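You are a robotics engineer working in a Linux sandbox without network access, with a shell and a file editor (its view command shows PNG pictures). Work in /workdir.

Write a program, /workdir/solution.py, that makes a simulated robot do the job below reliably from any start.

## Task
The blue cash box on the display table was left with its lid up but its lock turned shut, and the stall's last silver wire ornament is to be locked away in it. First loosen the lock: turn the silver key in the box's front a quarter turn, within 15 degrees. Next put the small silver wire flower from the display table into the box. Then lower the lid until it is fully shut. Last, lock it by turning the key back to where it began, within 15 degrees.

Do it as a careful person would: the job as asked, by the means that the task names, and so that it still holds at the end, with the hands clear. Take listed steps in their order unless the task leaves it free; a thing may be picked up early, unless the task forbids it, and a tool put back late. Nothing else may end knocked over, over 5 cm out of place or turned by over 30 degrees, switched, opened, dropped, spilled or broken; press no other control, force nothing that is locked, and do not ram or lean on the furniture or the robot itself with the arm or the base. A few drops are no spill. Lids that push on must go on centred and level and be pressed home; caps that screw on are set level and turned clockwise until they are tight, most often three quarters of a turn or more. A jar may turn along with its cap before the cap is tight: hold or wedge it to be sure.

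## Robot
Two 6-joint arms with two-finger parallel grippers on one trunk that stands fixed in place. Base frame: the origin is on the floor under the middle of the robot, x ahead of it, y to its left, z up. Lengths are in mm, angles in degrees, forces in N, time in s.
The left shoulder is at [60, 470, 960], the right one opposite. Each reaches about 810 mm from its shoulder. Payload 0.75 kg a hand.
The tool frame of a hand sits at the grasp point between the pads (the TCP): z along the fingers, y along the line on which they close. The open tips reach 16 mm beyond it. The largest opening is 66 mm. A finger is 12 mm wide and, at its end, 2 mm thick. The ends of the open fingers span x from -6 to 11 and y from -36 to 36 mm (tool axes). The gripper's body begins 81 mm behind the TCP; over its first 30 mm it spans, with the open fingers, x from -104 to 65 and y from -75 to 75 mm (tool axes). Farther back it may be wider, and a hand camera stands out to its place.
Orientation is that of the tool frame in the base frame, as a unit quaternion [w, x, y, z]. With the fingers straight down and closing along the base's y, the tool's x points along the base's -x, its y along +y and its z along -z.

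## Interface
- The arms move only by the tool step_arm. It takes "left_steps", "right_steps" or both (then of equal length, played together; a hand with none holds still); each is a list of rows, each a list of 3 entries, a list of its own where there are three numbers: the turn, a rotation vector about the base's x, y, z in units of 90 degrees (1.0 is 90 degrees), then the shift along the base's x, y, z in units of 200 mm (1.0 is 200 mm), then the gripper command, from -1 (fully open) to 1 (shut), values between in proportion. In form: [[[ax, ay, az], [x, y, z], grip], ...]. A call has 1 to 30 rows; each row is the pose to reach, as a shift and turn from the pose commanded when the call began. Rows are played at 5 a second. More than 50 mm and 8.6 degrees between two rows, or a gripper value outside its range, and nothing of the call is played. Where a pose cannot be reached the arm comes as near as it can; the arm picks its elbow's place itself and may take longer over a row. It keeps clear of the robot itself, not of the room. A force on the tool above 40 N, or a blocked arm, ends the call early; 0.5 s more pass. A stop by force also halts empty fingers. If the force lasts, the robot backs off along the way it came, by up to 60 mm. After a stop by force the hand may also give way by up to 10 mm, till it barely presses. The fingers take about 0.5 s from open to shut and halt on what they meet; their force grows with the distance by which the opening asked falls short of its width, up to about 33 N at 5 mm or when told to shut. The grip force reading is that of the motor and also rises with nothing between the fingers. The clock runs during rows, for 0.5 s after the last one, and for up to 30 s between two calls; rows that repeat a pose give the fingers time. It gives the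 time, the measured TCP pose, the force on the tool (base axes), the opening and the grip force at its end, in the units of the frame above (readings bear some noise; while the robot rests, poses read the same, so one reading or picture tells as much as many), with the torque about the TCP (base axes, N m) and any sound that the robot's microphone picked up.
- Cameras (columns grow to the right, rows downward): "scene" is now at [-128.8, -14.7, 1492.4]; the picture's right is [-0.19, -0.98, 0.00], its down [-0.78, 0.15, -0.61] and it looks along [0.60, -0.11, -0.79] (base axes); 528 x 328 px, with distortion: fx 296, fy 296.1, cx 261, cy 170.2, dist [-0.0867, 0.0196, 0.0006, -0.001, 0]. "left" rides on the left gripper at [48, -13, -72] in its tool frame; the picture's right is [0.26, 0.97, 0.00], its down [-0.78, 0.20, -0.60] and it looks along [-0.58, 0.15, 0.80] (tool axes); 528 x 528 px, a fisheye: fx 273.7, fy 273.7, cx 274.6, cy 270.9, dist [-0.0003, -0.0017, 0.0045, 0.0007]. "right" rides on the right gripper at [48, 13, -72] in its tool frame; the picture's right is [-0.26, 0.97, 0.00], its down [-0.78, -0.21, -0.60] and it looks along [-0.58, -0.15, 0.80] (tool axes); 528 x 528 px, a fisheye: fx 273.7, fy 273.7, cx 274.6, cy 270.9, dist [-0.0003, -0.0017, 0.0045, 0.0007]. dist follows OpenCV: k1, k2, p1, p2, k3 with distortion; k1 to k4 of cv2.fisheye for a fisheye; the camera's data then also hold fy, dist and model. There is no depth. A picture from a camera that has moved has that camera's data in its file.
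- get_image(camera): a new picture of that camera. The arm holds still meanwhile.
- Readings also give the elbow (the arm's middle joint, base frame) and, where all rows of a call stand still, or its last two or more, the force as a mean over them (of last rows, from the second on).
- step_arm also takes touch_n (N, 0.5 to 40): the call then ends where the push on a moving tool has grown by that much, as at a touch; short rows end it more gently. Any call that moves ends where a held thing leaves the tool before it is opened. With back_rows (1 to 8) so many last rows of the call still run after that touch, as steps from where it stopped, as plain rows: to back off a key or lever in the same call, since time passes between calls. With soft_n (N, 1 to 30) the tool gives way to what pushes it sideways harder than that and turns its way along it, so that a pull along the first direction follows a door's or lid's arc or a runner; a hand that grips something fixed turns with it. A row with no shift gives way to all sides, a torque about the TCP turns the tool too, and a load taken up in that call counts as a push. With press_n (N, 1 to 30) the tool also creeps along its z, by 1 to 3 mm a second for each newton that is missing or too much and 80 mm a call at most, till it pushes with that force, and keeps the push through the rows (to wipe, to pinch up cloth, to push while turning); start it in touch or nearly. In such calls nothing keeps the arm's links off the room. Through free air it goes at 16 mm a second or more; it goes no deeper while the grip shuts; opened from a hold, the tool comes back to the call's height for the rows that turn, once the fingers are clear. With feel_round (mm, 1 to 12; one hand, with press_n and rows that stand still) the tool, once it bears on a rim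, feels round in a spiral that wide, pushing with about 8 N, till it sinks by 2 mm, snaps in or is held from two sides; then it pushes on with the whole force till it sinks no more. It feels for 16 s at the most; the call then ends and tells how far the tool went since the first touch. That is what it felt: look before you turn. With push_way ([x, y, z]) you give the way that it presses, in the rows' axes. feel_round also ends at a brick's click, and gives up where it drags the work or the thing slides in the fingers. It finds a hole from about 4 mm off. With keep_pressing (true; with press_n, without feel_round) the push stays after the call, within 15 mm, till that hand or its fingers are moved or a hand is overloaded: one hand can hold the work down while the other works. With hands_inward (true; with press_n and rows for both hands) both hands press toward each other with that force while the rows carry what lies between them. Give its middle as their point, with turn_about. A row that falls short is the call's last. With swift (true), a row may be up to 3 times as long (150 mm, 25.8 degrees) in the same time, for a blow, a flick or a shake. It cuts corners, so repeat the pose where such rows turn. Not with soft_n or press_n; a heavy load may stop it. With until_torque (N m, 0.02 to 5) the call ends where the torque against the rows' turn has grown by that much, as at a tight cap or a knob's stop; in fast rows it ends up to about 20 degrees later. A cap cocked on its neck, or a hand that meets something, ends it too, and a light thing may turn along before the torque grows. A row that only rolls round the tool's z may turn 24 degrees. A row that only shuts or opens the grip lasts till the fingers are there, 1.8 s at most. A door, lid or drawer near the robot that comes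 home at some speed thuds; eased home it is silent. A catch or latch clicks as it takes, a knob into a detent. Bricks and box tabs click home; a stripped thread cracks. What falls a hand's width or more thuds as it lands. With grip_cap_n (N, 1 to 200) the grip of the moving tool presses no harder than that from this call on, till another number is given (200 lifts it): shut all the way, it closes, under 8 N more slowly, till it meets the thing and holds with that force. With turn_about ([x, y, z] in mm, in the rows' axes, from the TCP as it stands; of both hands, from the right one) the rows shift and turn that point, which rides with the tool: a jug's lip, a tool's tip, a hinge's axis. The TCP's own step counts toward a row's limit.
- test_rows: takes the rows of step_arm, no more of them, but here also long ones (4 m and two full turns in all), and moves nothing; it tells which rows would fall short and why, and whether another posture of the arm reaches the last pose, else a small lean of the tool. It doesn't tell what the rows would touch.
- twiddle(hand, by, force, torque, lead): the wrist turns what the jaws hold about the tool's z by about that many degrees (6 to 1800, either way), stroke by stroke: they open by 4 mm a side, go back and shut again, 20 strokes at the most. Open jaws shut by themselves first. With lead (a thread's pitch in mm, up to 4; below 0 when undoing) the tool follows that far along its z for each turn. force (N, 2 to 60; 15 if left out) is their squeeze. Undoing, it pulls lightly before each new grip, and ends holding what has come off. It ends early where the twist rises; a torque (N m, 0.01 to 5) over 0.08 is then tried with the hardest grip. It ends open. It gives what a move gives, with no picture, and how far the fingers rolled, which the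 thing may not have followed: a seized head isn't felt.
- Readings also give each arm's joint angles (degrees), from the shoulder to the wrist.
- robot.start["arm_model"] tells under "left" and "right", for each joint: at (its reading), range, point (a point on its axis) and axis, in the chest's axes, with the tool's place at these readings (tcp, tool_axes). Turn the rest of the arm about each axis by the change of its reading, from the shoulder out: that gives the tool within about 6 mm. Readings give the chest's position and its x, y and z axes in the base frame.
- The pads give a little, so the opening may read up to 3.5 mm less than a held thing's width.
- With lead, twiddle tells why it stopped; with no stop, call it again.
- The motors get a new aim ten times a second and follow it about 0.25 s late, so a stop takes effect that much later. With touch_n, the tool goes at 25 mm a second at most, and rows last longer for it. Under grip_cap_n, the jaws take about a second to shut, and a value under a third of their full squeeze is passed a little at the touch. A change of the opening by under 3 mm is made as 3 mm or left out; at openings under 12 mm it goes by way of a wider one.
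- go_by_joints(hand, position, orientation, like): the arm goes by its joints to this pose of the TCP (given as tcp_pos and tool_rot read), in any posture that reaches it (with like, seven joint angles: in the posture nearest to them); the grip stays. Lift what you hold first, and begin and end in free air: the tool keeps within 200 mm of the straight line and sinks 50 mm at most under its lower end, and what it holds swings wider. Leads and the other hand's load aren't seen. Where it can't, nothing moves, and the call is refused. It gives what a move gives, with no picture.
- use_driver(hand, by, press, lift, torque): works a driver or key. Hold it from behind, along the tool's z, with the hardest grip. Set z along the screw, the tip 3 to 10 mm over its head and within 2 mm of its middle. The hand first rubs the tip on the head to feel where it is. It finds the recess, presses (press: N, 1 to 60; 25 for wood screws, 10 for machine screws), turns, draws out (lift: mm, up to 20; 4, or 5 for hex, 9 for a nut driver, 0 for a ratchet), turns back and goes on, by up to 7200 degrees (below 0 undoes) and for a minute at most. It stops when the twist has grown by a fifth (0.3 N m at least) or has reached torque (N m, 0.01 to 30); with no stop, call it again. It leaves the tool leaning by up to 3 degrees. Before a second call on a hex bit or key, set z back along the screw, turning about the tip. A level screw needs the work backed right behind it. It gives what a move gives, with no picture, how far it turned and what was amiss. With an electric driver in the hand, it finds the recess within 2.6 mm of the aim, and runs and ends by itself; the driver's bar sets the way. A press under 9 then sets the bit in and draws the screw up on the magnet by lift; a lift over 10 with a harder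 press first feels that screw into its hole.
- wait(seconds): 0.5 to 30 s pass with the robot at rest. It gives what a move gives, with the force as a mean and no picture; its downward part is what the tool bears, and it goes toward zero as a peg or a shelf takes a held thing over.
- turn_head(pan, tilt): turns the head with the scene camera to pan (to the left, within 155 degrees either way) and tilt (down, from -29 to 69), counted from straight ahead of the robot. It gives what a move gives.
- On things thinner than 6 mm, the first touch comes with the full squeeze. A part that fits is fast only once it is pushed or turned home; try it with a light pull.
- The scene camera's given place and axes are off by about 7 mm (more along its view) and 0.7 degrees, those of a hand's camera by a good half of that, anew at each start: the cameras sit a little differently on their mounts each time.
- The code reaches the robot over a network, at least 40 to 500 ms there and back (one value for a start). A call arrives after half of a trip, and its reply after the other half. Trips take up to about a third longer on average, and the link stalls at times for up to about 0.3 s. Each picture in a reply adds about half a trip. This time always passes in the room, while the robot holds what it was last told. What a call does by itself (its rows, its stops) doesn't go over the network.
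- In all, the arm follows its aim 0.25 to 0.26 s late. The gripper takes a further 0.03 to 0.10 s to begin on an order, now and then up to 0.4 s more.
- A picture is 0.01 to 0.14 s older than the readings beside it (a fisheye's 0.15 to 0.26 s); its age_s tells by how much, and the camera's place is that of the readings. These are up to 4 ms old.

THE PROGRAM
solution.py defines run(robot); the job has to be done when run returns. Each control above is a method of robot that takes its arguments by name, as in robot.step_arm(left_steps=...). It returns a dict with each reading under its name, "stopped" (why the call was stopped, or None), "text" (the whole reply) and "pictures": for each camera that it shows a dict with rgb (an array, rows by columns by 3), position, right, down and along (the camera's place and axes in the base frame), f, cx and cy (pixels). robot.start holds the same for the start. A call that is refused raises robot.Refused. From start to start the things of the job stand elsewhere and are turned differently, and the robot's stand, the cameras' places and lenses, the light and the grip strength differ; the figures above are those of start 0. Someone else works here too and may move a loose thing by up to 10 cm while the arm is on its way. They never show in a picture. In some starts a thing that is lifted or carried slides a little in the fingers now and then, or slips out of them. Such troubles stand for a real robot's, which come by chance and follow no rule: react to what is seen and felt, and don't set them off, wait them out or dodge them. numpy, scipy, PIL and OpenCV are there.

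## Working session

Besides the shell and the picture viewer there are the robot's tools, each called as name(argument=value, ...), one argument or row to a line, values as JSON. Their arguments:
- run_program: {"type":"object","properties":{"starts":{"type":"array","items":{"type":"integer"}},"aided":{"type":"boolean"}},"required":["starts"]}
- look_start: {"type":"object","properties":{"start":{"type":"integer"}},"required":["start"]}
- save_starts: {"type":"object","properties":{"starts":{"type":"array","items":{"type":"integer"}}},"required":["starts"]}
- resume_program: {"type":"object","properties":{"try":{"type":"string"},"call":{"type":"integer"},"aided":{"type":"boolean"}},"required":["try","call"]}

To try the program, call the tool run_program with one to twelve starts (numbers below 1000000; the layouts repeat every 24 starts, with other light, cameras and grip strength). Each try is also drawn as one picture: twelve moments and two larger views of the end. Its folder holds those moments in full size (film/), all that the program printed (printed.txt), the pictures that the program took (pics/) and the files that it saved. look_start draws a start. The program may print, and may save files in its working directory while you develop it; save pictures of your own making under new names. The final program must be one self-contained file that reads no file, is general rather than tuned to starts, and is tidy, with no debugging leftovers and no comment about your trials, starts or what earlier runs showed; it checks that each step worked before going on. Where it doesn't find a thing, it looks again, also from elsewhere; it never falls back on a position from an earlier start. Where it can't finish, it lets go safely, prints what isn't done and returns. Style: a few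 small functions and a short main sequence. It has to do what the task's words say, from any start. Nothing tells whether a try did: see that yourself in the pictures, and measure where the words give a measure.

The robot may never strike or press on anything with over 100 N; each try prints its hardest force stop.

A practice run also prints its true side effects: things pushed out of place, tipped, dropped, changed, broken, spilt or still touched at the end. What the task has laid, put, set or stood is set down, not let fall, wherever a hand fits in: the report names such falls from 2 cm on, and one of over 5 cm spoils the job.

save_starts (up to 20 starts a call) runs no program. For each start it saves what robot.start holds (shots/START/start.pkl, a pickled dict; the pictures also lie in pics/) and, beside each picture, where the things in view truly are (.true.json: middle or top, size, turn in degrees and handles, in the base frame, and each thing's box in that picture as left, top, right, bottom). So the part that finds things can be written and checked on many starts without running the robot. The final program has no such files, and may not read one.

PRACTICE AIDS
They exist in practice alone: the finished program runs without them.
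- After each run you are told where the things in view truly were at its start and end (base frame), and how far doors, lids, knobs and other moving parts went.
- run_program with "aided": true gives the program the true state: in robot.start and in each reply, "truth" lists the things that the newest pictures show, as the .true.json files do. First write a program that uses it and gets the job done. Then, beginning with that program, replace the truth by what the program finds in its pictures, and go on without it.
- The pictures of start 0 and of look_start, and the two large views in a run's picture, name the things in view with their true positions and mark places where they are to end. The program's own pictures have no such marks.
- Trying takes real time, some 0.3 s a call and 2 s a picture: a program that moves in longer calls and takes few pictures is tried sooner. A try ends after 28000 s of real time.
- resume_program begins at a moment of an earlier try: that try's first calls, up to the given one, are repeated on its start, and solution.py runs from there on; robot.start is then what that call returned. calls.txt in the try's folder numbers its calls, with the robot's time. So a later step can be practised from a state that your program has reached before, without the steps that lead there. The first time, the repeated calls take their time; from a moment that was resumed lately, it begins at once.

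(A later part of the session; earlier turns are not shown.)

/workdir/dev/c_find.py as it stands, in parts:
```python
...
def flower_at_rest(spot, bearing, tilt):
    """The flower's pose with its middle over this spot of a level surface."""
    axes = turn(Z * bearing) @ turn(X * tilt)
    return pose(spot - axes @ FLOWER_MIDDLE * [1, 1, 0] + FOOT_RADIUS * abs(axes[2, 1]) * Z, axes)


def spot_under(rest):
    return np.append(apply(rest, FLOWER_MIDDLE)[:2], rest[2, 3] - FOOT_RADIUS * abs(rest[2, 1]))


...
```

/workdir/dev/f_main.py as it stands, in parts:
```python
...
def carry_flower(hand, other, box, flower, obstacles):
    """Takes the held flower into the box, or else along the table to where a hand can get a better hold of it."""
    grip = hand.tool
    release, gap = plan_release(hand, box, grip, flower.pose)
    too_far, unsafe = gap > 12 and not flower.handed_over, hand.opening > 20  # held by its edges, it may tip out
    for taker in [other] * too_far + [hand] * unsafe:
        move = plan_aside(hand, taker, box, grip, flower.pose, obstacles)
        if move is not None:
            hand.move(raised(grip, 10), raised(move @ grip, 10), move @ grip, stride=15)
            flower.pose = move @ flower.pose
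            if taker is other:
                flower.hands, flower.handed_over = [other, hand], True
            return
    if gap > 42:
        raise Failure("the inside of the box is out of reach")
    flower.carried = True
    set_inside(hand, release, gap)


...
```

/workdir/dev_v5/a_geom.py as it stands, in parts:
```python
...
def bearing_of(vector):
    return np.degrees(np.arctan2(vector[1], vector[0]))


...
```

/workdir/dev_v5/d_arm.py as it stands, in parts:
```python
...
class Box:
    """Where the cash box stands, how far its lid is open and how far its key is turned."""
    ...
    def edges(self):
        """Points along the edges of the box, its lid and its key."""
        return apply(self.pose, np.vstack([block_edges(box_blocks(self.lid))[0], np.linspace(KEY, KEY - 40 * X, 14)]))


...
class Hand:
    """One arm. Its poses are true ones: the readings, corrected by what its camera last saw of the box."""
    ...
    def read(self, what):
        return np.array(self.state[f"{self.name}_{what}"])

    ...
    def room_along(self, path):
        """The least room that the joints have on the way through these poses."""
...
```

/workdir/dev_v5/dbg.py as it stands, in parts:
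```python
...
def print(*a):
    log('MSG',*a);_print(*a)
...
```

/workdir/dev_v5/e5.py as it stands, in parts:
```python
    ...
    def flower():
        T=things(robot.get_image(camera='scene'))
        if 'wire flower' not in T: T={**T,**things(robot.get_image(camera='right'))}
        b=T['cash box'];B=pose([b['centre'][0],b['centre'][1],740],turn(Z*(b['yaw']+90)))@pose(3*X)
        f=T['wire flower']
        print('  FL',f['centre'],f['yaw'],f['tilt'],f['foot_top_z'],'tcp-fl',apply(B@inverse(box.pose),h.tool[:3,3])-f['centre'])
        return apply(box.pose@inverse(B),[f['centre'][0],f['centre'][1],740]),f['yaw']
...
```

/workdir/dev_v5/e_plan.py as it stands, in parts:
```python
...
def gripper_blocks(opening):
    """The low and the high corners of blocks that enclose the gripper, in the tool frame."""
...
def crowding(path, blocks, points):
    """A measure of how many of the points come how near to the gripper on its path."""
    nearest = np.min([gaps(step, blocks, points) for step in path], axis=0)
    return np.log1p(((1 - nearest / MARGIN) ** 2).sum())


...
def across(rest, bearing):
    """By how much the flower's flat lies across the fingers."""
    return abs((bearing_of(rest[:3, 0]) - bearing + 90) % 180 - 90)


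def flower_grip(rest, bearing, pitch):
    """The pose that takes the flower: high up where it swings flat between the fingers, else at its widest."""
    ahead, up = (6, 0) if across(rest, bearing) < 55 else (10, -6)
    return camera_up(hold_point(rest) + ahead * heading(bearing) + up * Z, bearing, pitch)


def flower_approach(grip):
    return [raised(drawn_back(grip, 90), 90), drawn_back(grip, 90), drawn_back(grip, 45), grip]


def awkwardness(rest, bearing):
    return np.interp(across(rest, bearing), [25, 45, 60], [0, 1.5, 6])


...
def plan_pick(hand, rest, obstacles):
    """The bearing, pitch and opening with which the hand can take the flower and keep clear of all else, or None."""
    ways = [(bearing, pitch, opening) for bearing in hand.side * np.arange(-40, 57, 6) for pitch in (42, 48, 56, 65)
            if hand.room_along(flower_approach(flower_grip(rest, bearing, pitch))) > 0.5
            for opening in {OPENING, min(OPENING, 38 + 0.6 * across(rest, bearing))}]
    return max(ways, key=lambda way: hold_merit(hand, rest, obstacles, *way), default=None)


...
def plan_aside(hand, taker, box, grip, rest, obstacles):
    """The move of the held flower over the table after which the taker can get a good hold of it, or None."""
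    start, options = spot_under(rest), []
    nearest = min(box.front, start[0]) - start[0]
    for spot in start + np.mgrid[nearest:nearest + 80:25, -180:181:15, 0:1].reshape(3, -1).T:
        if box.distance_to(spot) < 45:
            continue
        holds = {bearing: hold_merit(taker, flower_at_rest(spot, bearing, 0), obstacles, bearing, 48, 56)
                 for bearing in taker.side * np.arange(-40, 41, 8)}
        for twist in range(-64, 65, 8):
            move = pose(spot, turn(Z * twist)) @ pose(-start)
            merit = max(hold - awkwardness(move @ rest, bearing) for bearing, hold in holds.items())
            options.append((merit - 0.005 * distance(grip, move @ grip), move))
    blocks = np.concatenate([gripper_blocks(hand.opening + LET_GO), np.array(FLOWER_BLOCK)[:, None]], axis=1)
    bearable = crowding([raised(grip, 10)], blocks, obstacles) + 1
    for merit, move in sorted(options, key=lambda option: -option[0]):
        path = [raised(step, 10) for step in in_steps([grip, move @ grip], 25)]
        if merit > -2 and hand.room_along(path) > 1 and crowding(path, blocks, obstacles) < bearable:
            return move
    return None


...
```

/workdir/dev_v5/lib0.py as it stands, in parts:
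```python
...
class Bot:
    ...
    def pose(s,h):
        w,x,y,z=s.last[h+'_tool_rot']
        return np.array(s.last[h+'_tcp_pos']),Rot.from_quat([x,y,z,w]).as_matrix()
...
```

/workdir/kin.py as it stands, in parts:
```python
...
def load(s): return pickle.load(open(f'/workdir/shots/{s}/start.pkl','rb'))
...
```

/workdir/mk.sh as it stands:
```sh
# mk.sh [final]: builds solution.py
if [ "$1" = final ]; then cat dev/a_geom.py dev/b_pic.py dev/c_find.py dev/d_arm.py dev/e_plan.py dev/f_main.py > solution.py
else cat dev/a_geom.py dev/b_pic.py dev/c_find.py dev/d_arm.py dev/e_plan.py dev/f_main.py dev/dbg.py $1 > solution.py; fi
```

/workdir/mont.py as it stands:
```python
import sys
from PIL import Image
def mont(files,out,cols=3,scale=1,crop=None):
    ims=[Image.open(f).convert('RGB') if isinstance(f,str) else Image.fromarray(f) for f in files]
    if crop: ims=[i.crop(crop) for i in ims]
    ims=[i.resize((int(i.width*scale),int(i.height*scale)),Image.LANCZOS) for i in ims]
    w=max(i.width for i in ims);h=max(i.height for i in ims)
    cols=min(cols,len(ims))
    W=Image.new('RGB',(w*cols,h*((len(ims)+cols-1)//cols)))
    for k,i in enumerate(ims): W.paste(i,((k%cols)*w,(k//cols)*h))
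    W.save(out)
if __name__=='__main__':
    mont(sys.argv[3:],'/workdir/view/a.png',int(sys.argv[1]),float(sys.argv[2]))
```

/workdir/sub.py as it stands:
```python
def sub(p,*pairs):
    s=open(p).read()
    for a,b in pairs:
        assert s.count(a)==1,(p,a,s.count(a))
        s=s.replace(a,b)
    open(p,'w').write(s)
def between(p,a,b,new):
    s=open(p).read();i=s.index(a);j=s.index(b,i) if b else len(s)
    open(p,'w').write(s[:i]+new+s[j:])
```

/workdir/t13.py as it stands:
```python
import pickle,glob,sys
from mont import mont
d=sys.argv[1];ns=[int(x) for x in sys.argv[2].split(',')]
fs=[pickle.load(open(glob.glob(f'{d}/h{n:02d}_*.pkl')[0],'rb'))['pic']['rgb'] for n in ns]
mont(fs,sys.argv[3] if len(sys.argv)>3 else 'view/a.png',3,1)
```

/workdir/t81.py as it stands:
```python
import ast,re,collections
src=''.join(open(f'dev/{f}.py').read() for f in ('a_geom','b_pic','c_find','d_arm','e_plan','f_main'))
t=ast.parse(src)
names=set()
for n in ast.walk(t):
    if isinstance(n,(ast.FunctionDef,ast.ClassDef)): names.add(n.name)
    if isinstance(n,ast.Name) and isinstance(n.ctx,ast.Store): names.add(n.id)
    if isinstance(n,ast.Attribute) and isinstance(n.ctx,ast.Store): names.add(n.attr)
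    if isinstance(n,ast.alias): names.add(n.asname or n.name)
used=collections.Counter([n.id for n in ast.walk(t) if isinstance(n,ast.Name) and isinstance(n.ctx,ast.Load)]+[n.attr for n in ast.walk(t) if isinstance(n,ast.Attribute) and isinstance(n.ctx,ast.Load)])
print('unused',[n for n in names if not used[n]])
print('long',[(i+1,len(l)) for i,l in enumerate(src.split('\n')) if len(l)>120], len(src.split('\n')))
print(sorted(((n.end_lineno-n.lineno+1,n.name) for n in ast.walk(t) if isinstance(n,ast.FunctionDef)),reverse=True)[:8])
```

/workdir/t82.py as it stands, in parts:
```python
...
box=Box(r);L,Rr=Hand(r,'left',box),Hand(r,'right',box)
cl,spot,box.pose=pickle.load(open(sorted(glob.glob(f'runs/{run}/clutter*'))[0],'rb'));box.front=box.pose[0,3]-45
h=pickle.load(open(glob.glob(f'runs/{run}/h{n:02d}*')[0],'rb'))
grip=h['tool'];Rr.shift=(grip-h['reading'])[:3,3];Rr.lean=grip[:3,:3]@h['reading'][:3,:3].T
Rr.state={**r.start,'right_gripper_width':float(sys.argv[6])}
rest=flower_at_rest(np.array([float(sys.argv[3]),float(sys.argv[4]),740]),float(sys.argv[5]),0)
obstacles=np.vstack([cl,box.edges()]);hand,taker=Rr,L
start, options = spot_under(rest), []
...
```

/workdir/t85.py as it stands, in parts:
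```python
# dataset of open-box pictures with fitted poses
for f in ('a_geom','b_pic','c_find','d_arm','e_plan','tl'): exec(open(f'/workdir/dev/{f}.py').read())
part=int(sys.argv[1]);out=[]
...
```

resume_program(
  try="029_start1014",
  call=37,
  aided=true,
)

```text
start 1014: the program crashed; ended at 92 s after 23 calls; force stops 0; side effects: none; picture: runs/030_start1014/film.png
truly, at the start (base frame, mm): cash box key middle [491.0, 66.0, 774.0], turned to 0.0 degrees (shut 0.0, open 90.0); wire flower middle [594.0, -158.0, 762.0], turned 78.0 degrees; cash box middle [578.0, 87.0, 768.0], turned -75.0 degrees; cash box lid middle [702.0, 121.0, 874.0], turned to 105.0 degrees (shut 0.0, open 105.0); potted pink roses middle [538.0, -250.0, 814.0], turned -90.0 degrees
truly, at the end (base frame, mm): cash box key middle [559.0, -1.0, 768.0], turned to 90.0 degrees (shut 0.0, open 90.0); wire flower middle [595.0, -157.0, 762.0], turned 80.0 degrees; cash box middle [638.0, 39.0, 768.0], turned -61.0 degrees; cash box lid middle [751.0, 101.0, 874.0], turned to 105.0 degrees (shut 0.0, open 105.0); potted pink roses middle [538.0, -250.0, 814.0], turned -90.0 degrees; blue card pack middle [657.0, -220.0, 787.0], turned -98.0 degrees; blue card pack middle [675.0, -222.0, 787.0], turned -98.0 degrees; blue card pack middle [692.0, -225.0, 787.0], turned -98.0 degrees; right acrylic card tray middle [675.0, -222.0, 785.0], turned -98.0 degrees; contact card bundle middle [562.0, -389.0, 773.0], turned -104.0 degrees; picture sign middle [614.0, -402.0, 826.0], turned -104.0 degrees; ribbed blue vase middle [800.0, -256.0, 863.0], turned -90.0 degrees; business card stand middle [562.0, -389.0, 760.0], turned -104.0 degrees; white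 dahlia bouquet middle [788.0, -236.0, 988.0], turned -90.0 degrees; yellow daisy sprig middle [898.0, -94.0, 897.0], turned -89.0 degrees; slim clear vase middle [910.0, -109.0, 797.0], turned -90.0 degrees
truly, parts that move: cash box key turns from 0 (shut) to 90 (open) degrees: 0 at the start, 0 to 90 on the way, 90 at the end; cash box lid turns from 0 (shut) to 105 (open) degrees: 105 at the start, 105 to 105 on the way, 105 at the end
Traceback (most recent call last):
  File "solution.py", line 1367, in run
    _run(robot)
    ~~~~^^^^^^^
  File "solution.py", line 1265, in run
    while steps and attempt(*steps[0], hands, box):
                    ~~~~~~~^^^^^^^^^^^^^^^^^^^^^^^
  File "solution.py", line 1248, in attempt
    step()
    ~~~~^^
  File "solution.py", line 1262, in <lambda>
    ("Putting the flower in", lambda: stow_flower(box, flower)),
                                      ~~~~~~~~~~~^^^^^^^^^^^^^
  File "solution.py", line 1187, in stow_flower
    carry_flower(hand, other, box, flower, obstacles)
    ~~~~~~~~~~~~^^^^^^^^^^^^^^^^^^^^^^^^^^^^^^^^^^^^^
  File "solution.py", line 1159, in carry_flower
    for taker in [other] * too_far + [hand] * unsafe:
                 ~~~~~~~~^~~~~~~~~
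TypeError: can't multiply sequence by non-int of type 'numpy.bool'
```

```bash
cd /workdir && python - <<'E'
from sub import sub
sub('dev/f_main.py',
('''    too_far, unsafe = gap > 12 and not flower.handed_over, hand.opening > 20  # held by its edges, it may tip out
    for taker in [other] * too_far + [hand] * unsafe:
''','''    takers = [other] if gap > 12 and not flower.handed_over else []
    if hand.opening > 20:  # held by its edges, it may tip out of the fingers
        takers.append(hand)
    for taker in takers:
'''))
E
sh mk.sh dev/hk5.py; python -c "import solution"; sh lg.sh 030_start1014 | tail -20; grep "cap_n': 12" runs/030_start1014/log.txt
```

```text
  locate [648.7  29.9 740. ] 29 105 (1.2s)
  photo 1
    TRUTH {'ox key': [90], 'flower': [[594, -158, 762], 78, 0], 'sh box': [[638, 39, 768], -61, 0], 'ox lid': [105], ' roses': [[538, -250, 814], -90, 0]}
  > find_flower (([ 601.7, -168.1,  740. ]), 75, 1, 0.79) (1.7s)
  photo 2
    TRUTH {'flower': [[594, -158, 762], 78, 0], 'sh box': [[638, 39, 768], -61, 0], 'ox lid': [105], ' roses': [[538, -250, 814], -90, 0]}
  clutter 1146 3
  > plan_pick [-26.  42.  66.] (0.3s)
  photo 3
    TRUTH {'ox key': [90], 'flower': [[594, -158, 762], 78, 0], 'sh box': [[638, 39, 768], -61, 0], 'ox lid': [105], ' roses': [[538, -250, 814], -90, 0]}
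  > find_flower (([ 606.7, -172.5,  743. ]), 75, 1, 0.8) (0.2s)
  photo 4
    TRUTH {'ox key': [90], 'flower': [[594, -158, 762], 78, 0], 'sh box': [[638, 39, 768], -61, 0], 'ox lid': [105], ' roses': [[538, -250, 814], -90, 0]}
  > find_flower (([ 605.7, -171.5,  743. ]), 79, 1, 0.84) (0.2s)
  photo 5
    TRUTH {'flower': [[594, -158, 762], 78, 0], 'sh box': [[638, 39, 768], -61, 0], 'ox lid': [105], ' roses': [[538, -250, 814], -90, 0]}
  > find_flower (([ 605.7, -171.5,  743. ]), 79, 1, 0.86) (0.2s)
  > plan_release (([642.2, -49.4, 783.6]), 29, 44, (10)) (1.6s)
  photo 6
    TRUTH {'flower': [[595, -157, 762], 80, 1], 'sh box': [[638, 39, 768], -61, 0], 'ox lid': [105], ' roses': [[538, -250, 814], -90, 0]}
  [85.2] r step_arm {'grip_cap_n': 12} box-rel [-136.6 -149.4   32.7] q [ 43.  62.  57. -56.  58. -81.] w 46.0 9.5 F [-16. -15.   6.] M [ 0.2 -0.1  0.3]  
```

resume_program(
  try="029_start1014",
  call=37,
  aided=true,
)

```text
start 1014: the program ran to its end; ended at 205 s after 84 calls; force stops 0; side effects: wire flower was dropped, not set down; wire flower was let fall 10 cm into its place; picture: runs/031_start1014/film.png
truly, at the start (base frame, mm): cash box key middle [491.0, 66.0, 774.0], turned to 0.0 degrees (shut 0.0, open 90.0); wire flower middle [594.0, -158.0, 762.0], turned 78.0 degrees; cash box middle [578.0, 87.0, 768.0], turned -75.0 degrees; cash box lid middle [702.0, 121.0, 874.0], turned to 105.0 degrees (shut 0.0, open 105.0); potted pink roses middle [538.0, -250.0, 814.0], turned -90.0 degrees
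truly, at the end (base frame, mm): cash box middle [640.0, 38.0, 768.0], turned -61.0 degrees; cash box lid middle [636.0, 37.0, 816.0], turned to -0.0 degrees (shut 0.0, open 105.0); potted pink roses middle [538.0, -250.0, 814.0], turned -90.0 degrees; black loop flower middle [564.0, -513.0, 836.0], turned -89.0 degrees; contact card bundle middle [562.0, -389.0, 773.0], turned -104.0 degrees; picture sign middle [614.0, -402.0, 826.0], turned -104.0 degrees; potted scarlet roses middle [585.0, 409.0, 813.0], turned -90.0 degrees; business card stand middle [562.0, -389.0, 760.0], turned -104.0 degrees
truly, parts that move: cash box key turns from 0 (shut) to 90 (open) degrees: 0 at the start, 0 to 90 on the way, 0.9 at the end; cash box lid turns from 0 (shut) to 105 (open) degrees: 105 at the start, -0 to 105 on the way, -0 at the end; card spinner carousel turns from 0 (shut) to 360 (open) degrees: 0 at the start, 0 to 0 on the way, 0 at the end
Putting the flower in: the right hand was stopped (stopped in row 13 (right hand): the held thing left the tool; the commanded pose is now the measured one)
```

```bash
cd /workdir && sed -n '/plan_pick/,/Putting/p' runs/031_start1014/log.txt | grep -v "  fit\|TRUTH" | cut -c1-260; sed -n '/MSG Putting/,$p' runs/031_start1014/log.txt | grep "TRUTH\|wire_inside" | head -4; python t13.py runs/031_start1014 5,6,7
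```

```text
  > plan_pick [-26.  42.  66.] (0.3s)
  [75.5] r step_arm  box-rel [-177.9  -92.1  179. ] q [ 51.  43.  65. -52.  71. -88.] w 66.0 0.1 F [-12. -16.   0.] M [0.2 0.1 0.1]  
  [76.9] r step_arm  box-rel [-180.3  -95.7   91.6] q [ 50.  50.  68. -55.  64. -78.] w 66.0 0.1 F [0. 2. 4.] M [-0.1  0.1 -0.3]  
  photo 3
  > find_flower (array([ 607.3, -171.2,  740. ]), 75, 1.0, 0.79) (0.2s)
  [78.8] r step_arm  box-rel [-156.  -122.9   59.3] q [ 46.  56.  63. -56.  60. -79.] w 66.0 0.1 F [-13. -14.   5.] M [-0.1  0.1 -0.3]  
  photo 4
  > find_flower (array([ 603.8, -170.9,  743. ]), 75, 1.0, 0.83) (0.2s)
  [80.9] r step_arm  box-rel [-138.3 -150.5   30.2] q [ 43.  62.  58. -57.  57. -81.] w 66.0 0.1 F [-16. -13.   7.] M [-0.2  0.1 -0.2]  
  photo 5
  > find_flower (array([ 604.8, -170.7,  740. ]), 79, 1.0, 0.87) (0.2s)
  [84.6] r step_arm {'grip_cap_n': 12} box-rel [-135.5 -151.3   30.8] q [ 43.  62.  57. -57.  57. -81.] w 45.0 9.6 F [-3. -4.  5.] M [-0.1 -0.1 -0.1]  
  > plan_release (array([641.6, -49. , 784.5]), 29, 43, np.float64(10.0)) (2.0s)
  > plan_aside None (3.8s)
  [92.2] r step_arm  box-rel [-136.8 -150.6   98.9] q [ 43.  54.  58. -53.  62. -88.] w 42.7 9.4 F [ 1. -1. -8.] M [ 0.1 -0.1  0.3]  
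  [97.4] r step_arm  box-rel [-63.9 -67.4 121.2] q [  39.   53.   55.  -14.   29. -161.] w 12.7 0.0 F [-1. -2. -0.] M [ 0.2 -0.1  0.1] stopped in row 13 (right hand): the held thing left the tool; the commanded pose is now the measured one 
  photo 6
  [100.0] r step_arm {'grip_cap_n': 200} box-rel [-64.3 -67.5 121.3] q [  39.   53.   55.  -14.   30. -161.] w 25.0 0.0 F [-2. -2. -1.] M [ 0.1 -0.1  0.1]  
  [102.3] r step_arm  box-rel [-96.1 -65.4 226.5] q [  40.   38.   61.  -12.   38. -163.] w 25.0 0.1 F [20. 15. -1.] M [ 0.3 -0.2  0.1]  
MSG Putting the flower in: the right hand was stopped (stopped in row 13 (right hand): the held thing left the tool; the commanded pose is now the measured one)
    TRUTH {'ox key': [90.0], 'flower': [[673.0, -13.0, 753.0], -148.0, 115], 'sh box': [[638.0, 39.0, 768.0], -61.0, 0], 'ox lid': [105.0], ' roses': [[538.0, -250.0, 814.0], -90.0, 0]}
  > wire_inside 466 (0.0s)
    TRUTH {'ox key': [90.0], 'flower': [[673.0, -13.0, 753.0], -148.0, 115], 'sh box': [[638.0, 39.0, 768.0], -61.0, 0], 'ox lid': [105.0], ' roses': [[538.0, -250.0, 814.0], -90.0, 0]}
    TRUTH {'ox key': [90.0], 'flower': [[673.0, -13.0, 753.0], -148.0, 115], 'sh box': [[638.0, 39.0, 768.0], -61.0, 0], 'ox lid': [105.0], ' roses': [[585.0, 409.0, 813.0], -90.0, 0]}
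```

View /workdir/view/a.png

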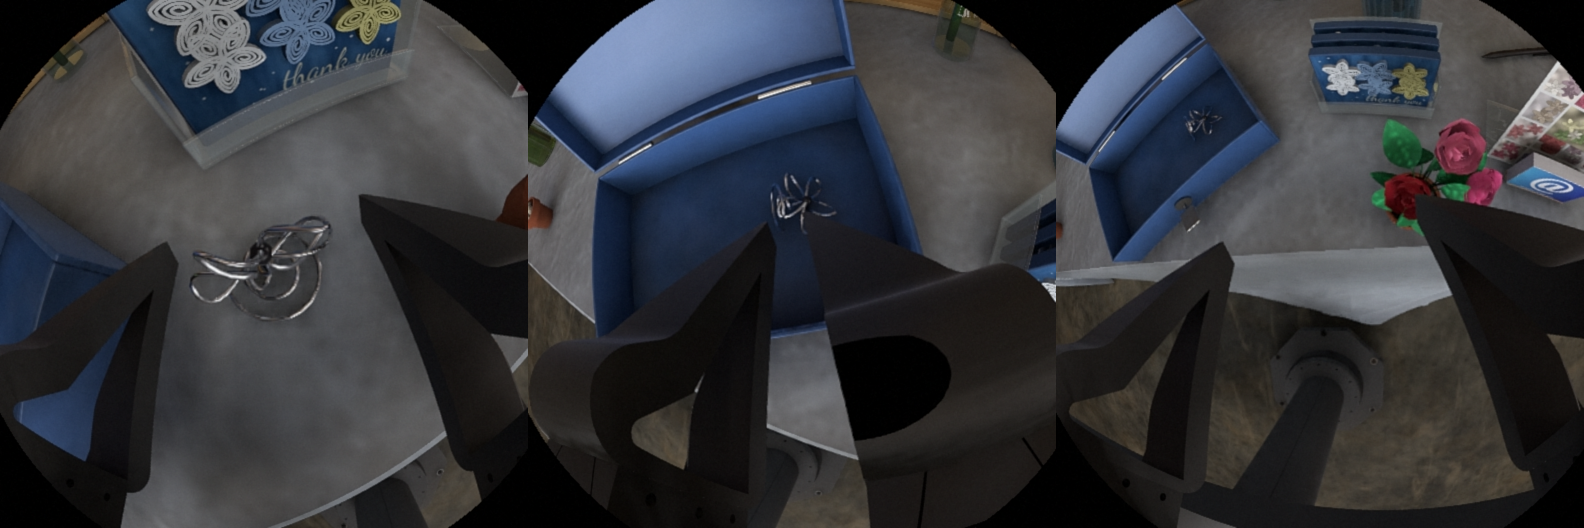

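```bash
cd /workdir && sed 's/hand,taker=Rr,L/hand,taker=Rr,(L if sys.argv[7]=="L" else Rr)/' t82.py > t82b.py && python t82b.py 030_start1014 6 605.7 -171.5 79 46 R; python t82b.py 030_start1014 6 605.7 -171.5 79 46 L | head -12
```

```text
bearable 1.1032040160282794 -25.996688925111762
2.4 [ 603.7 -171.5  740. ] 40 3.5 3.24
1.9 [ 603.7 -171.5  740. ] 32 7.4 2.86
1.4 [ 603.7 -156.5  740. ] 40 4.2 2.85
1.3 [ 603.7 -171.5  740. ] 24 9.5 2.33
0.9 [ 603.7 -186.5  740. ] 40 2.9 4.2
0.9 [ 603.7 -156.5  740. ] 32 8.2 2.35
0.6 [ 603.7 -186.5  740. ] 32 6.7 3.86
0.1 [ 603.7 -186.5  740. ] 24 9.5 3.57
-0.5 [ 603.7 -186.5  740. ] 16 9.5 2.96
-1.0 [ 603.7 -171.5  740. ] 16 9.5 1.82
-1.5 [ 603.7 -156.5  740. ] 24 9.5 1.6
-2.1 [ 653.7 -321.5  740. ] -16 9.5 5.94
-2.1 [ 653.7 -321.5  740. ] -24 6.6 6.0
-2.2 [ 603.7 -351.5  740. ] -16 9.5 5.27
-2.2 [ 603.7 -351.5  740. ] -24 9.5 5.3
-2.2 [ 603.7 -351.5  740. ] -32 9.5 5.35
-2.2 [ 603.7 -351.5  740. ] -40 9.5 5.41
-2.2 [ 603.7 -351.5  740. ] -48 5.0 5.52
-2.4 [ 678.7 -351.5  740. ] -16 9.5 6.1
-2.4 [ 678.7 -351.5  740. ] -24 4.4 6.13
-2.5 [ 653.7 -321.5  740. ] -8 9.5 5.83
-2.6 [ 603.7 -351.5  740. ] -8 9.5 5.23
-2.6 [ 628.7 -186.5  740. ] 40 2.6 4.14
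-2.9 [ 603.7 -186.5  740. ] 8 9.5 2.0
-2.9 [ 678.7 -351.5  740. ] -8 9.5 6.07
-3.0 [ 678.7 -336.5  740. ] -16 8.1 6.17
-3.0 [ 678.7 -336.5  740. ] -24 2.3 6.17
-3.0 [ 603.7 -156.5  740. ] 0 7.4 1.1
-3.0 [ 603.7 -156.5  740. ] 8 9.5 0.58
-3.0 [ 603.7 -156.5  740. ] -8 1.1 1.75
-3.1 [ 603.7 -156.5  740. ] 16 9.5 0.53
bearable 1.1032040160282794 -25.996688925111762
```

```bash
cd /workdir && python - <<'E'
from sub import sub
sub('dev/e_plan.py',
('''            merit = max(hold - awkwardness(move @ rest, bearing) for bearing, hold in holds.items())
''','''            merit = max(hold - awkwardness(move @ rest, bearing) - 0.2 * max(across(move @ rest, bearing) - 45, 0)
                        for bearing, hold in holds.items())
'''),
('''        if merit > -2 and hand.room_along(path) > 1 and crowding(path, blocks, obstacles) < bearable:
''','''        if (merit > -2 or taker is hand) and hand.room_along(path) > 1 and crowding(path, blocks, obstacles) < bearable:
'''))
E
cat > t90.py <<'E'
for f in ('a_geom','b_pic','c_find','d_arm','e_plan','tl'): exec(open(f'/workdir/dev/{f}.py').read())
from kin import load
np.set_printoptions(precision=0,suppress=True,linewidth=200)
class R: pass
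runs=[r for r in sorted(glob.glob('runs/02[4678]_*')+glob.glob('runs/030*')) if glob.glob(r+'/clutter*')][int(sys.argv[1])::2]
for run in runs:
    r=R();r.start=load(int(run.split('start')[1])%24)
    box=Box(r);L,H=Hand(r,'left',box),Hand(r,'right',box)
    cl,spot,box.pose=pickle.load(open(sorted(glob.glob(f'{run}/clutter*'))[0],'rb'));box.front=box.pose[0,3]-45
    obs=np.vstack([cl,box.edges()]);H.state={**r.start,'right_gripper_width':46.}
    for b in (60,75,90,105,120):
        rest=flower_at_rest(spot,b,0);s=''
        for k in range(4):
            way=plan_pick(H,rest,obs)
            if way is None: s+=' nopick';break
            a=across(rest,way[0]);grip=flower_grip(rest,*way[:2]);s+=f' [b{way[0]} a{a:.0f} c{crowding(flower_approach(grip),gripper_blocks(way[2]),obs):.1f}]'
            if a<55: break
            mv=plan_aside(H,H,box,grip,rest,obs)
            if mv is None: s+=' NONE';break
            s+=f' tw{bearing_of(mv[:3,0]):.0f} d{(spot_under(mv@rest)-spot_under(rest))[:2]}';rest=mv@rest
        if 'tw' in s or 'NONE' in s or 'nopick' in s: print(run[5:],spot[:2],b,s,flush=True)
E
(python t90.py 0 > o1 & python t90.py 1 > o2; wait); cat o1 o2
```

```text
024_start252 [ 537. -150.] 60  [b-14 a74 c0.0] tw-32 d[ 0. 15.] [b4 a24 c0.0]
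024_start252 [ 537. -150.] 75  [b-14 a89 c0.0] tw-32 d[ 0. 30.] [b22 a21 c0.0]
024_start254 [ 564. -137.] 75  [b-2 a77 c0.1] tw-48 d[-21.   0.] [b4 a23 c0.0]
024_start254 [ 564. -137.] 90  [b-2 a88 c0.1] tw-48 d[-21.   0.] [b4 a38 c0.0]
024_start256 [536. -69.] 90  [b34 a56 c0.0] tw-48 d[-9. 15.] [b34 a8 c0.0]
024_start256 [536. -69.] 105  [b34 a71 c0.0] tw-64 d[-9.  0.] [b34 a7 c0.0]
024_start258 [ 596. -119.] 90  [b16 a74 c1.0] tw-48 d[-20. -15.] [b-2 a44 c0.0]
024_start258 [ 596. -119.] 105  [b16 a89 c1.0] tw0 d[-20. -45.] [b-38 a37 c0.0]
024_start260 [ 542. -137.] 75  [b-2 a77 c0.0] tw-40 d[ 0. 15.] [b16 a19 c0.0]
024_start262 [589. -59.] 90  [b-2 a88 c0.0] tw32 d[0. 0.] [b-8 a50 c0.0]
024_start262 [589. -59.] 105  [b-2 a73 c0.0] tw32 d[0. 0.] [b-8 a35 c0.0]
026_start276 [ 543. -140.] 60  [b-20 a80 c0.0] tw-24 d[ 0. 15.] [b10 a26 c0.0]
026_start276 [ 543. -140.] 75  [b-20 a85 c0.0] tw32 d[0. 0.] [b-38 a35 c0.0]
026_start287 [ 611. -115.] 90  [b22 a68 c0.0] tw-48 d[ -9. -15.] [b16 a26 c0.0]
026_start287 [ 611. -115.] 105  [b-20 a55 c0.0] tw32 d[ -9. -15.] [b-20 a23 c0.0]
027_start289 [ 515. -172.] 60  [b-50 a70 c0.0] tw56 d[-2. 15.] [b-44 a20 c0.0]
027_start292 [ 552. -198.] 60  [b-14 a74 c0.0] tw-32 d[-21.  15.] [b10 a18 c0.0]
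027_start294 [ 597. -159.] 60  [b-32 a88 c0.4] tw-16 d[-59.  15.] [b-8 a52 c0.8]
027_start294 [ 597. -159.] 75  [b-32 a73 c0.4] tw32 d[-59.  15.] [b-44 a29 c0.0]
027_start297 [ 573. -104.] 90  [b28 a62 c0.2] tw-56 d[ -8. -15.] [b16 a18 c0.0]
027_start297 [ 573. -104.] 105  [b28 a77 c0.2] tw-56 d[ -8. -15.] [b22 a27 c0.1]
027_start297 [ 573. -104.] 120  [b28 a88 c0.2] tw0 d[ -8. -15.] [b-20 a40 c0.1]
027_start301 [ 559. -119.] 60  [b-32 a88 c0.1] tw56 d[-14.  45.] [b-20 a44 c0.1]
027_start301 [ 559. -119.] 75  [b-32 a73 c0.1] tw56 d[-14.  45.] [b-20 a29 c0.0]
027_start301 [ 559. -119.] 90  [b-32 a58 c0.1] tw40 d[-14.  15.] [b-26 a24 c0.0]
027_start305 [ 529. -147.] 60  [b-26 a86 c0.0] tw-24 d[ 0. 15.] [b10 a26 c0.0]
027_start305 [ 529. -147.] 75  [b-26 a79 c0.0] tw40 d[ 0. 15.] [b-38 a27 c0.0]
028_start313 [ 511. -170.] 60  [b-56 a64 c0.0] tw56 d[ 0. 15.] [b-44 a20 c0.0]
028_start320 [ 574. -125.] 75  [b4 a71 c0.1] tw-48 d[-25. -15.] [b4 a23 c0.0]
028_start320 [ 574. -125.] 90  [b4 a86 c0.1] tw-48 d[-25. -15.] [b4 a38 c0.0]
028_start320 [ 574. -125.] 105  [b4 a79 c0.1] tw16 d[-25.   0.] [b-26 a33 c0.1]
028_start322 [ 533. -160.] 75  [b-50 a55 c0.0] tw40 d[0. 0.] [b-44 a21 c0.0]
028_start326 [ 564. -109.] 60  [b4 a56 c0.0] tw-24 d[-28.  15.] [b16 a20 c0.0]
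028_start326 [ 564. -109.] 75  [b4 a71 c0.0] tw-48 d[-28. -15.] [b4 a23 c0.0]
028_start326 [ 564. -109.] 90  [b4 a86 c0.0] tw-48 d[-28. -15.] [b4 a38 c0.0]
028_start326 [ 564. -109.] 105  [b4 a79 c0.0] tw8 d[-28. -15.] [b-38 a29 c0.0]
028_start329 [ 542. -147.] 60  [b-20 a80 c0.0] tw-24 d[ 0. 30.] [b16 a20 c0.0]
028_start329 [ 542. -147.] 75  [b-20 a85 c0.0] tw32 d[ 0. 15.] [b-38 a35 c0.0]
028_start334 [591. -61.] 90  [b16 a74 c0.8] tw-40 d[-51.   0.] [b22 a28 c0.0]
028_start334 [591. -61.] 105  [b16 a89 c0.8] tw16 d[-51.   0.] [b-14 a45 c0.0]
028_start334 [591. -61.] 120  [b16 a76 c0.8] tw16 d[-51.   0.] [b-20 a24 c0.0]
030_start1014 [ 602. -168.] 60  [b-26 a86 c0.3] tw0 d[ 0. 15.] [b-14 a74 c0.5] tw-24 d[  0. -15.] [b-26 a62 c0.3] tw0 d[ 0. 15.] [b-14 a50 c0.0]
030_start1014 [ 602. -168.] 75  [b-26 a79 c0.3] tw8 d[0. 0.] [b-26 a71 c0.3] tw16 d[ 0. 15.] [b-14 a67 c0.5] tw8 d[0. 0.] [b-20 a53 c0.5]
024_start253 [ 562. -104.] 60  [b-26 a86 c0.4] tw8 d[-18.  60.] [b34 a34 c0.0]
024_start253 [ 562. -104.] 75  [b-26 a79 c0.4] tw48 d[-18.  30.] [b-26 a31 c0.0]
024_start253 [ 562. -104.] 90  [b-32 a58 c0.1] tw48 d[-18.  30.] [b-20 a22 c0.0]
024_start255 [ 548. -112.] 90  [b10 a80 c0.0] tw-40 d[ 0. -0.] [b16 a34 c0.0]
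024_start257 [ 540. -161.] 60  [b-20 a80 c0.0] tw-32 d[ 0. 15.] [b4 a24 c0.0]
024_start257 [ 540. -161.] 75  [b-20 a85 c0.0] tw40 d[ 0. 30.] [b-38 a27 c0.0]
024_start259 [578. -87.] 60  [b-20 a80 c0.0] tw0 d[-32.  30.] [b16 a44 c0.0]
024_start259 [578. -87.] 75  [b-20 a85 c0.0] tw48 d[-32.  45.] [b-14 a43 c0.0]
024_start259 [578. -87.] 90  [b-20 a70 c0.0] tw32 d[-32.  15.] [b-20 a38 c0.0]
024_start259 [578. -87.] 105  [b-20 a55 c0.0] tw32 d[-32.  15.] [b-20 a23 c0.0]
024_start261 [ 564. -100.] 90  [b-14 a76 c2.0] tw-24 d[-22.   0.] [b22 a44 c0.2]
024_start263 [612. -82.] 90  [b16 a74 c0.0] tw-24 d[-8. 15.] [b28 a38 c0.0]
024_start263 [612. -82.] 105  [b16 a89 c0.0] tw16 d[-8.  0.] [b-8 a51 c0.0]
026_start284 [ 551. -135.] 75  [b-2 a77 c0.0] tw-40 d[ 0. 15.] [b16 a19 c0.0]
027_start290 [ 582. -129.] 60  [b-8 a68 c0.2] tw-32 d[-44.  -0.] [b4 a24 c0.1]
027_start290 [ 582. -129.] 75  [b-8 a83 c0.2] tw-32 d[-44.  -0.] [b4 a39 c0.0]
027_start290 [ 582. -129.] 90  [b-8 a82 c0.2] tw16 d[-44.   0.] [b-32 a42 c0.0]
027_start293 [617. -55.] 90  [b16 a74 c0.7] tw-40 d[-78. -15.] [b10 a40 c0.1]
027_start293 [617. -55.] 105  [b16 a89 c0.7] tw8 d[-78.   0.] [b-20 a47 c0.9]
027_start293 [617. -55.] 120  [b16 a76 c0.7] tw8 d[-78.   0.] [b-14 a38 c0.1]
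027_start295 [ 601. -109.] 90  [b28 a62 c1.9] tw-64 d[-49. -30.] [b10 a16 c0.0]
027_start295 [ 601. -109.] 105  [b28 a77 c1.9] tw-64 d[-49. -30.] [b10 a31 c0.0]
027_start298 [ 521. -155.] 60  [b-20 a80 c0.0] tw-32 d[ 0. 15.] [b4 a24 c0.0]
027_start298 [ 521. -155.] 75  [b-50 a55 c0.0] tw40 d[0. 0.] [b-44 a21 c0.0]
027_start302 [ 577. -123.] 75  [b-2 a77 c0.2] tw-40 d[-21.   0.] [b10 a25 c0.1]
027_start302 [ 577. -123.] 90  [b-2 a88 c0.2] tw-40 d[-21.   0.] [b10 a40 c0.1]
027_start302 [ 577. -123.] 105  [b-2 a73 c0.2] tw16 d[-21.   0.] [b-26 a33 c0.0]
027_start309 [561. -83.] 90  [b-20 a70 c2.5] tw24 d[-19. -30.] [b-20 a46 c0.2]
027_start309 [561. -83.] 105  [b-20 a55 c2.5] tw24 d[-19. -30.] [b-26 a25 c0.1]
028_start321 [563. -93.] 90  [b28 a62 c0.1] tw-56 d[ -5. -15.] [b16 a18 c0.0]
028_start321 [563. -93.] 105  [b28 a77 c0.1] tw-56 d[ -5. -15.] [b16 a33 c0.0]
028_start321 [563. -93.] 120  [b28 a88 c0.1] tw0 d[ -5. -15.] [b-20 a40 c0.1]
028_start325 [ 557. -121.] 60  [b-32 a88 c0.3] tw56 d[-11.  45.] [b-20 a44 c0.3]
028_start325 [ 557. -121.] 75  [b-32 a73 c0.3] tw40 d[-11.  15.] [b-32 a33 c0.0]
028_start328 [541. -65.] 90  [b34 a56 c0.0] tw-48 d[-7. 15.] [b34 a8 c0.0]
028_start328 [541. -65.] 105  [b34 a71 c0.0] tw-64 d[ -7. -15.] [b34 a7 c0.0]
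028_start331 [ 576. -103.] 60  [b-20 a80 c0.1] tw-8 d[-33.  30.] [b16 a36 c0.0]
028_start331 [ 576. -103.] 75  [b-20 a85 c0.1] tw40 d[-33.  30.] [b-26 a39 c0.0]
028_start331 [ 576. -103.] 90  [b-20 a70 c0.1] tw40 d[-33.  30.] [b-26 a24 c0.0]
028_start335 [601. -95.] 90  [b16 a74 c0.0] tw-32 d[-11.  15.] [b28 a30 c0.0]
028_start335 [601. -95.] 105  [b16 a89 c0.0] tw16 d[-11.  -0.] [b-20 a39 c0.0]
```

```bash
cd /workdir && sh mk.sh dev/hk5.py; python -c "import solution"
```

```text
(no output)
```

resume_program(
  try="029_start1014",
  call=37,
  aided=true,
)

```text
start 1014: the program ran to its end; ended at 294 s after 132 calls; force stops 0; side effects: none; picture: runs/032_start1014/film.png
truly, at the start (base frame, mm): cash box key middle [491.0, 66.0, 774.0], turned to 0.0 degrees (shut 0.0, open 90.0); wire flower middle [594.0, -158.0, 762.0], turned 78.0 degrees; cash box middle [578.0, 87.0, 768.0], turned -75.0 degrees; cash box lid middle [702.0, 121.0, 874.0], turned to 105.0 degrees (shut 0.0, open 105.0); potted pink roses middle [538.0, -250.0, 814.0], turned -90.0 degrees
truly, at the end (base frame, mm): cash box middle [641.0, 40.0, 768.0], turned -61.0 degrees; cash box lid middle [638.0, 38.0, 816.0], turned to -0.0 degrees (shut 0.0, open 105.0); potted pink roses middle [538.0, -250.0, 814.0], turned -89.0 degrees; black loop flower middle [564.0, -513.0, 836.0], turned -89.0 degrees; contact card bundle middle [562.0, -389.0, 773.0], turned -104.0 degrees; picture sign middle [614.0, -402.0, 826.0], turned -104.0 degrees; potted scarlet roses middle [585.0, 409.0, 813.0], turned -90.0 degrees; business card stand middle [562.0, -389.0, 760.0], turned -104.0 degrees
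truly, parts that move: cash box key turns from 0 (shut) to 90 (open) degrees: 0 at the start, 0 to 90 on the way, 0.7 at the end; cash box lid turns from 0 (shut) to 105 (open) degrees: 105 at the start, -0 to 105 on the way, -0 at the end; card spinner carousel turns from 0 (shut) to 360 (open) degrees: 0 at the start, 0 to 0 on the way, 0 at the end
Putting the flower in: the flower is not in the box yet
Putting the flower in: the flower is not in the box yet
```

```bash
cd /workdir && r=$(ls runs | tail -1); echo $r; sed -n '/plan_pick/,/plan_lid/p' runs/$r/log.txt | grep "plan_\|cap_n': 12\|MSG\|wire_ins\|TRUTH" | sed "s/'sh box.*'ox lid': \[105.0\],//" | cut -c1-200 | uniq
```

```text
032_start1014
  > plan_pick [-26.  42.  66.] (0.4s)
    TRUTH {'ox key': [90.0], 'flower': [[594.0, -158.0, 762.0], 78.0, 0],  ' roses': [[538.0, -250.0, 814.0], -90.0, 0]}
    TRUTH {'flower': [[594.0, -158.0, 762.0], 78.0, 0],  ' roses': [[538.0, -250.0, 814.0], -90.0, 0]}
  [87.2] r step_arm {'grip_cap_n': 12} box-rel [-139.5 -152.4   33.3] q [ 43.  61.  59. -57.  57. -81.] w 45.2 10.1 F [15. 16. -3.] M [-0.2  0.1 -0.3]  
  > plan_release (array([643.2, -50.8, 785. ]), 29, 42, np.float64(11.5)) (2.1s)
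  > plan_aside -8 (5.8s)
    TRUTH {'ox key': [90.0], 'flower': [[596.0, -145.0, 763.0], 74.0, 1],  ' roses': [[538.0, -250.0, 814.0], -90.0, 0]}
MSG Putting the flower in: the flower is not in the box yet
    TRUTH {'ox key': [90.0], 'flower': [[596.0, -145.0, 762.0], 74.0, 0],  ' roses': [[585.0, 409.0, 813.0], -90.0, 0]}
    TRUTH {'flower': [[596.0, -145.0, 762.0], 74.0, 0],  ' roses': [[538.0, -250.0, 814.0], -90.0, 0]}
  > plan_pick [-14.  42.  66.] (0.3s)
    TRUTH {'ox key': [90.0], 'flower': [[596.0, -145.0, 762.0], 74.0, 0],  ' roses': [[538.0, -250.0, 814.0], -90.0, 0]}
    TRUTH {'flower': [[596.0, -145.0, 762.0], 74.0, 0],  ' roses': [[585.0, 409.0, 813.0], -90.0, 0]}
  [131.7] r step_arm {'grip_cap_n': 12} box-rel [-130.8 -138.1   30.5] q [ 42.  58.  65. -60.  46. -85.] w 48.5 9.2 F [-6. -5.  5.] M [ 0.   0.1 -0.1]  
  > plan_release (array([642.6, -48.4, 785.2]), 29, 42, np.float64(14.5)) (1.9s)
  > plan_aside None (4.1s)
  > plan_aside -16 (4.6s)
    TRUTH {'flower': [[597.0, -145.0, 762.0], 57.0, 1],  ' roses': [[538.0, -250.0, 814.0], -89.0, 0]}
MSG Putting the flower in: the flower is not in the box yet
    TRUTH {'ox key': [90.0], 'flower': [[597.0, -145.0, 762.0], 57.0, 0],  ' roses': [[585.0, 409.0, 813.0], -90.0, 0]}
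    TRUTH {'flower': [[597.0, -145.0, 762.0], 57.0, 0],  ' roses': [[538.0, -250.0, 814.0], -89.0, 0]}
  > plan_pick [-14.  42.  66.] (0.4s)
    TRUTH {'ox key': [90.0], 'flower': [[597.0, -145.0, 762.0], 57.0, 0],  ' roses': [[538.0, -250.0, 814.0], -89.0, 0]}
  [184.0] r step_arm {'grip_cap_n': 12} box-rel [-129.9 -134.9   33.7] q [ 42.  58.  65. -60.  46. -85.] w 8.9 19.5 F [-7. -8.  5.] M [ 0.1 -0.1  0.3]  
  > plan_release (array([651. , -64. , 783.2]), 29, 45, np.float64(8.5)) (1.9s)
    TRUTH {'flower': [[646.0, -57.0, 853.0], 34.0, 3],  ' roses': [[538.0, -250.0, 814.0], -89.0, 0]}
    TRUTH {'ox key': [90.0], 'flower': [[661.0, -42.0, 829.0], 34.0, 3],  ' roses': [[538.0, -250.0, 814.0], -89.0, 0]}
    TRUTH {'ox key': [90.0], 'flower': [[662.0, -44.0, 773.0], 34.0, 3],  ' roses': [[538.0, -250.0, 814.0], -89.0, 0]}
    TRUTH {'ox key': [90.0], 'flower': [[663.0, -42.0, 764.0], 33.0, 0],  ' roses': [[538.0, -250.0, 814.0], -89.0, 0]}
  > wire_inside 427 (0.0s)
  > plan_lid ((14, 108, -40, 40), -44) (0.4s)
```

```bash
cd /workdir && sh mk.sh; python -c "import solution"; python t81.py | head -2
```

```text
unused ['__init__', '_', 'run']
long [] 1275
```

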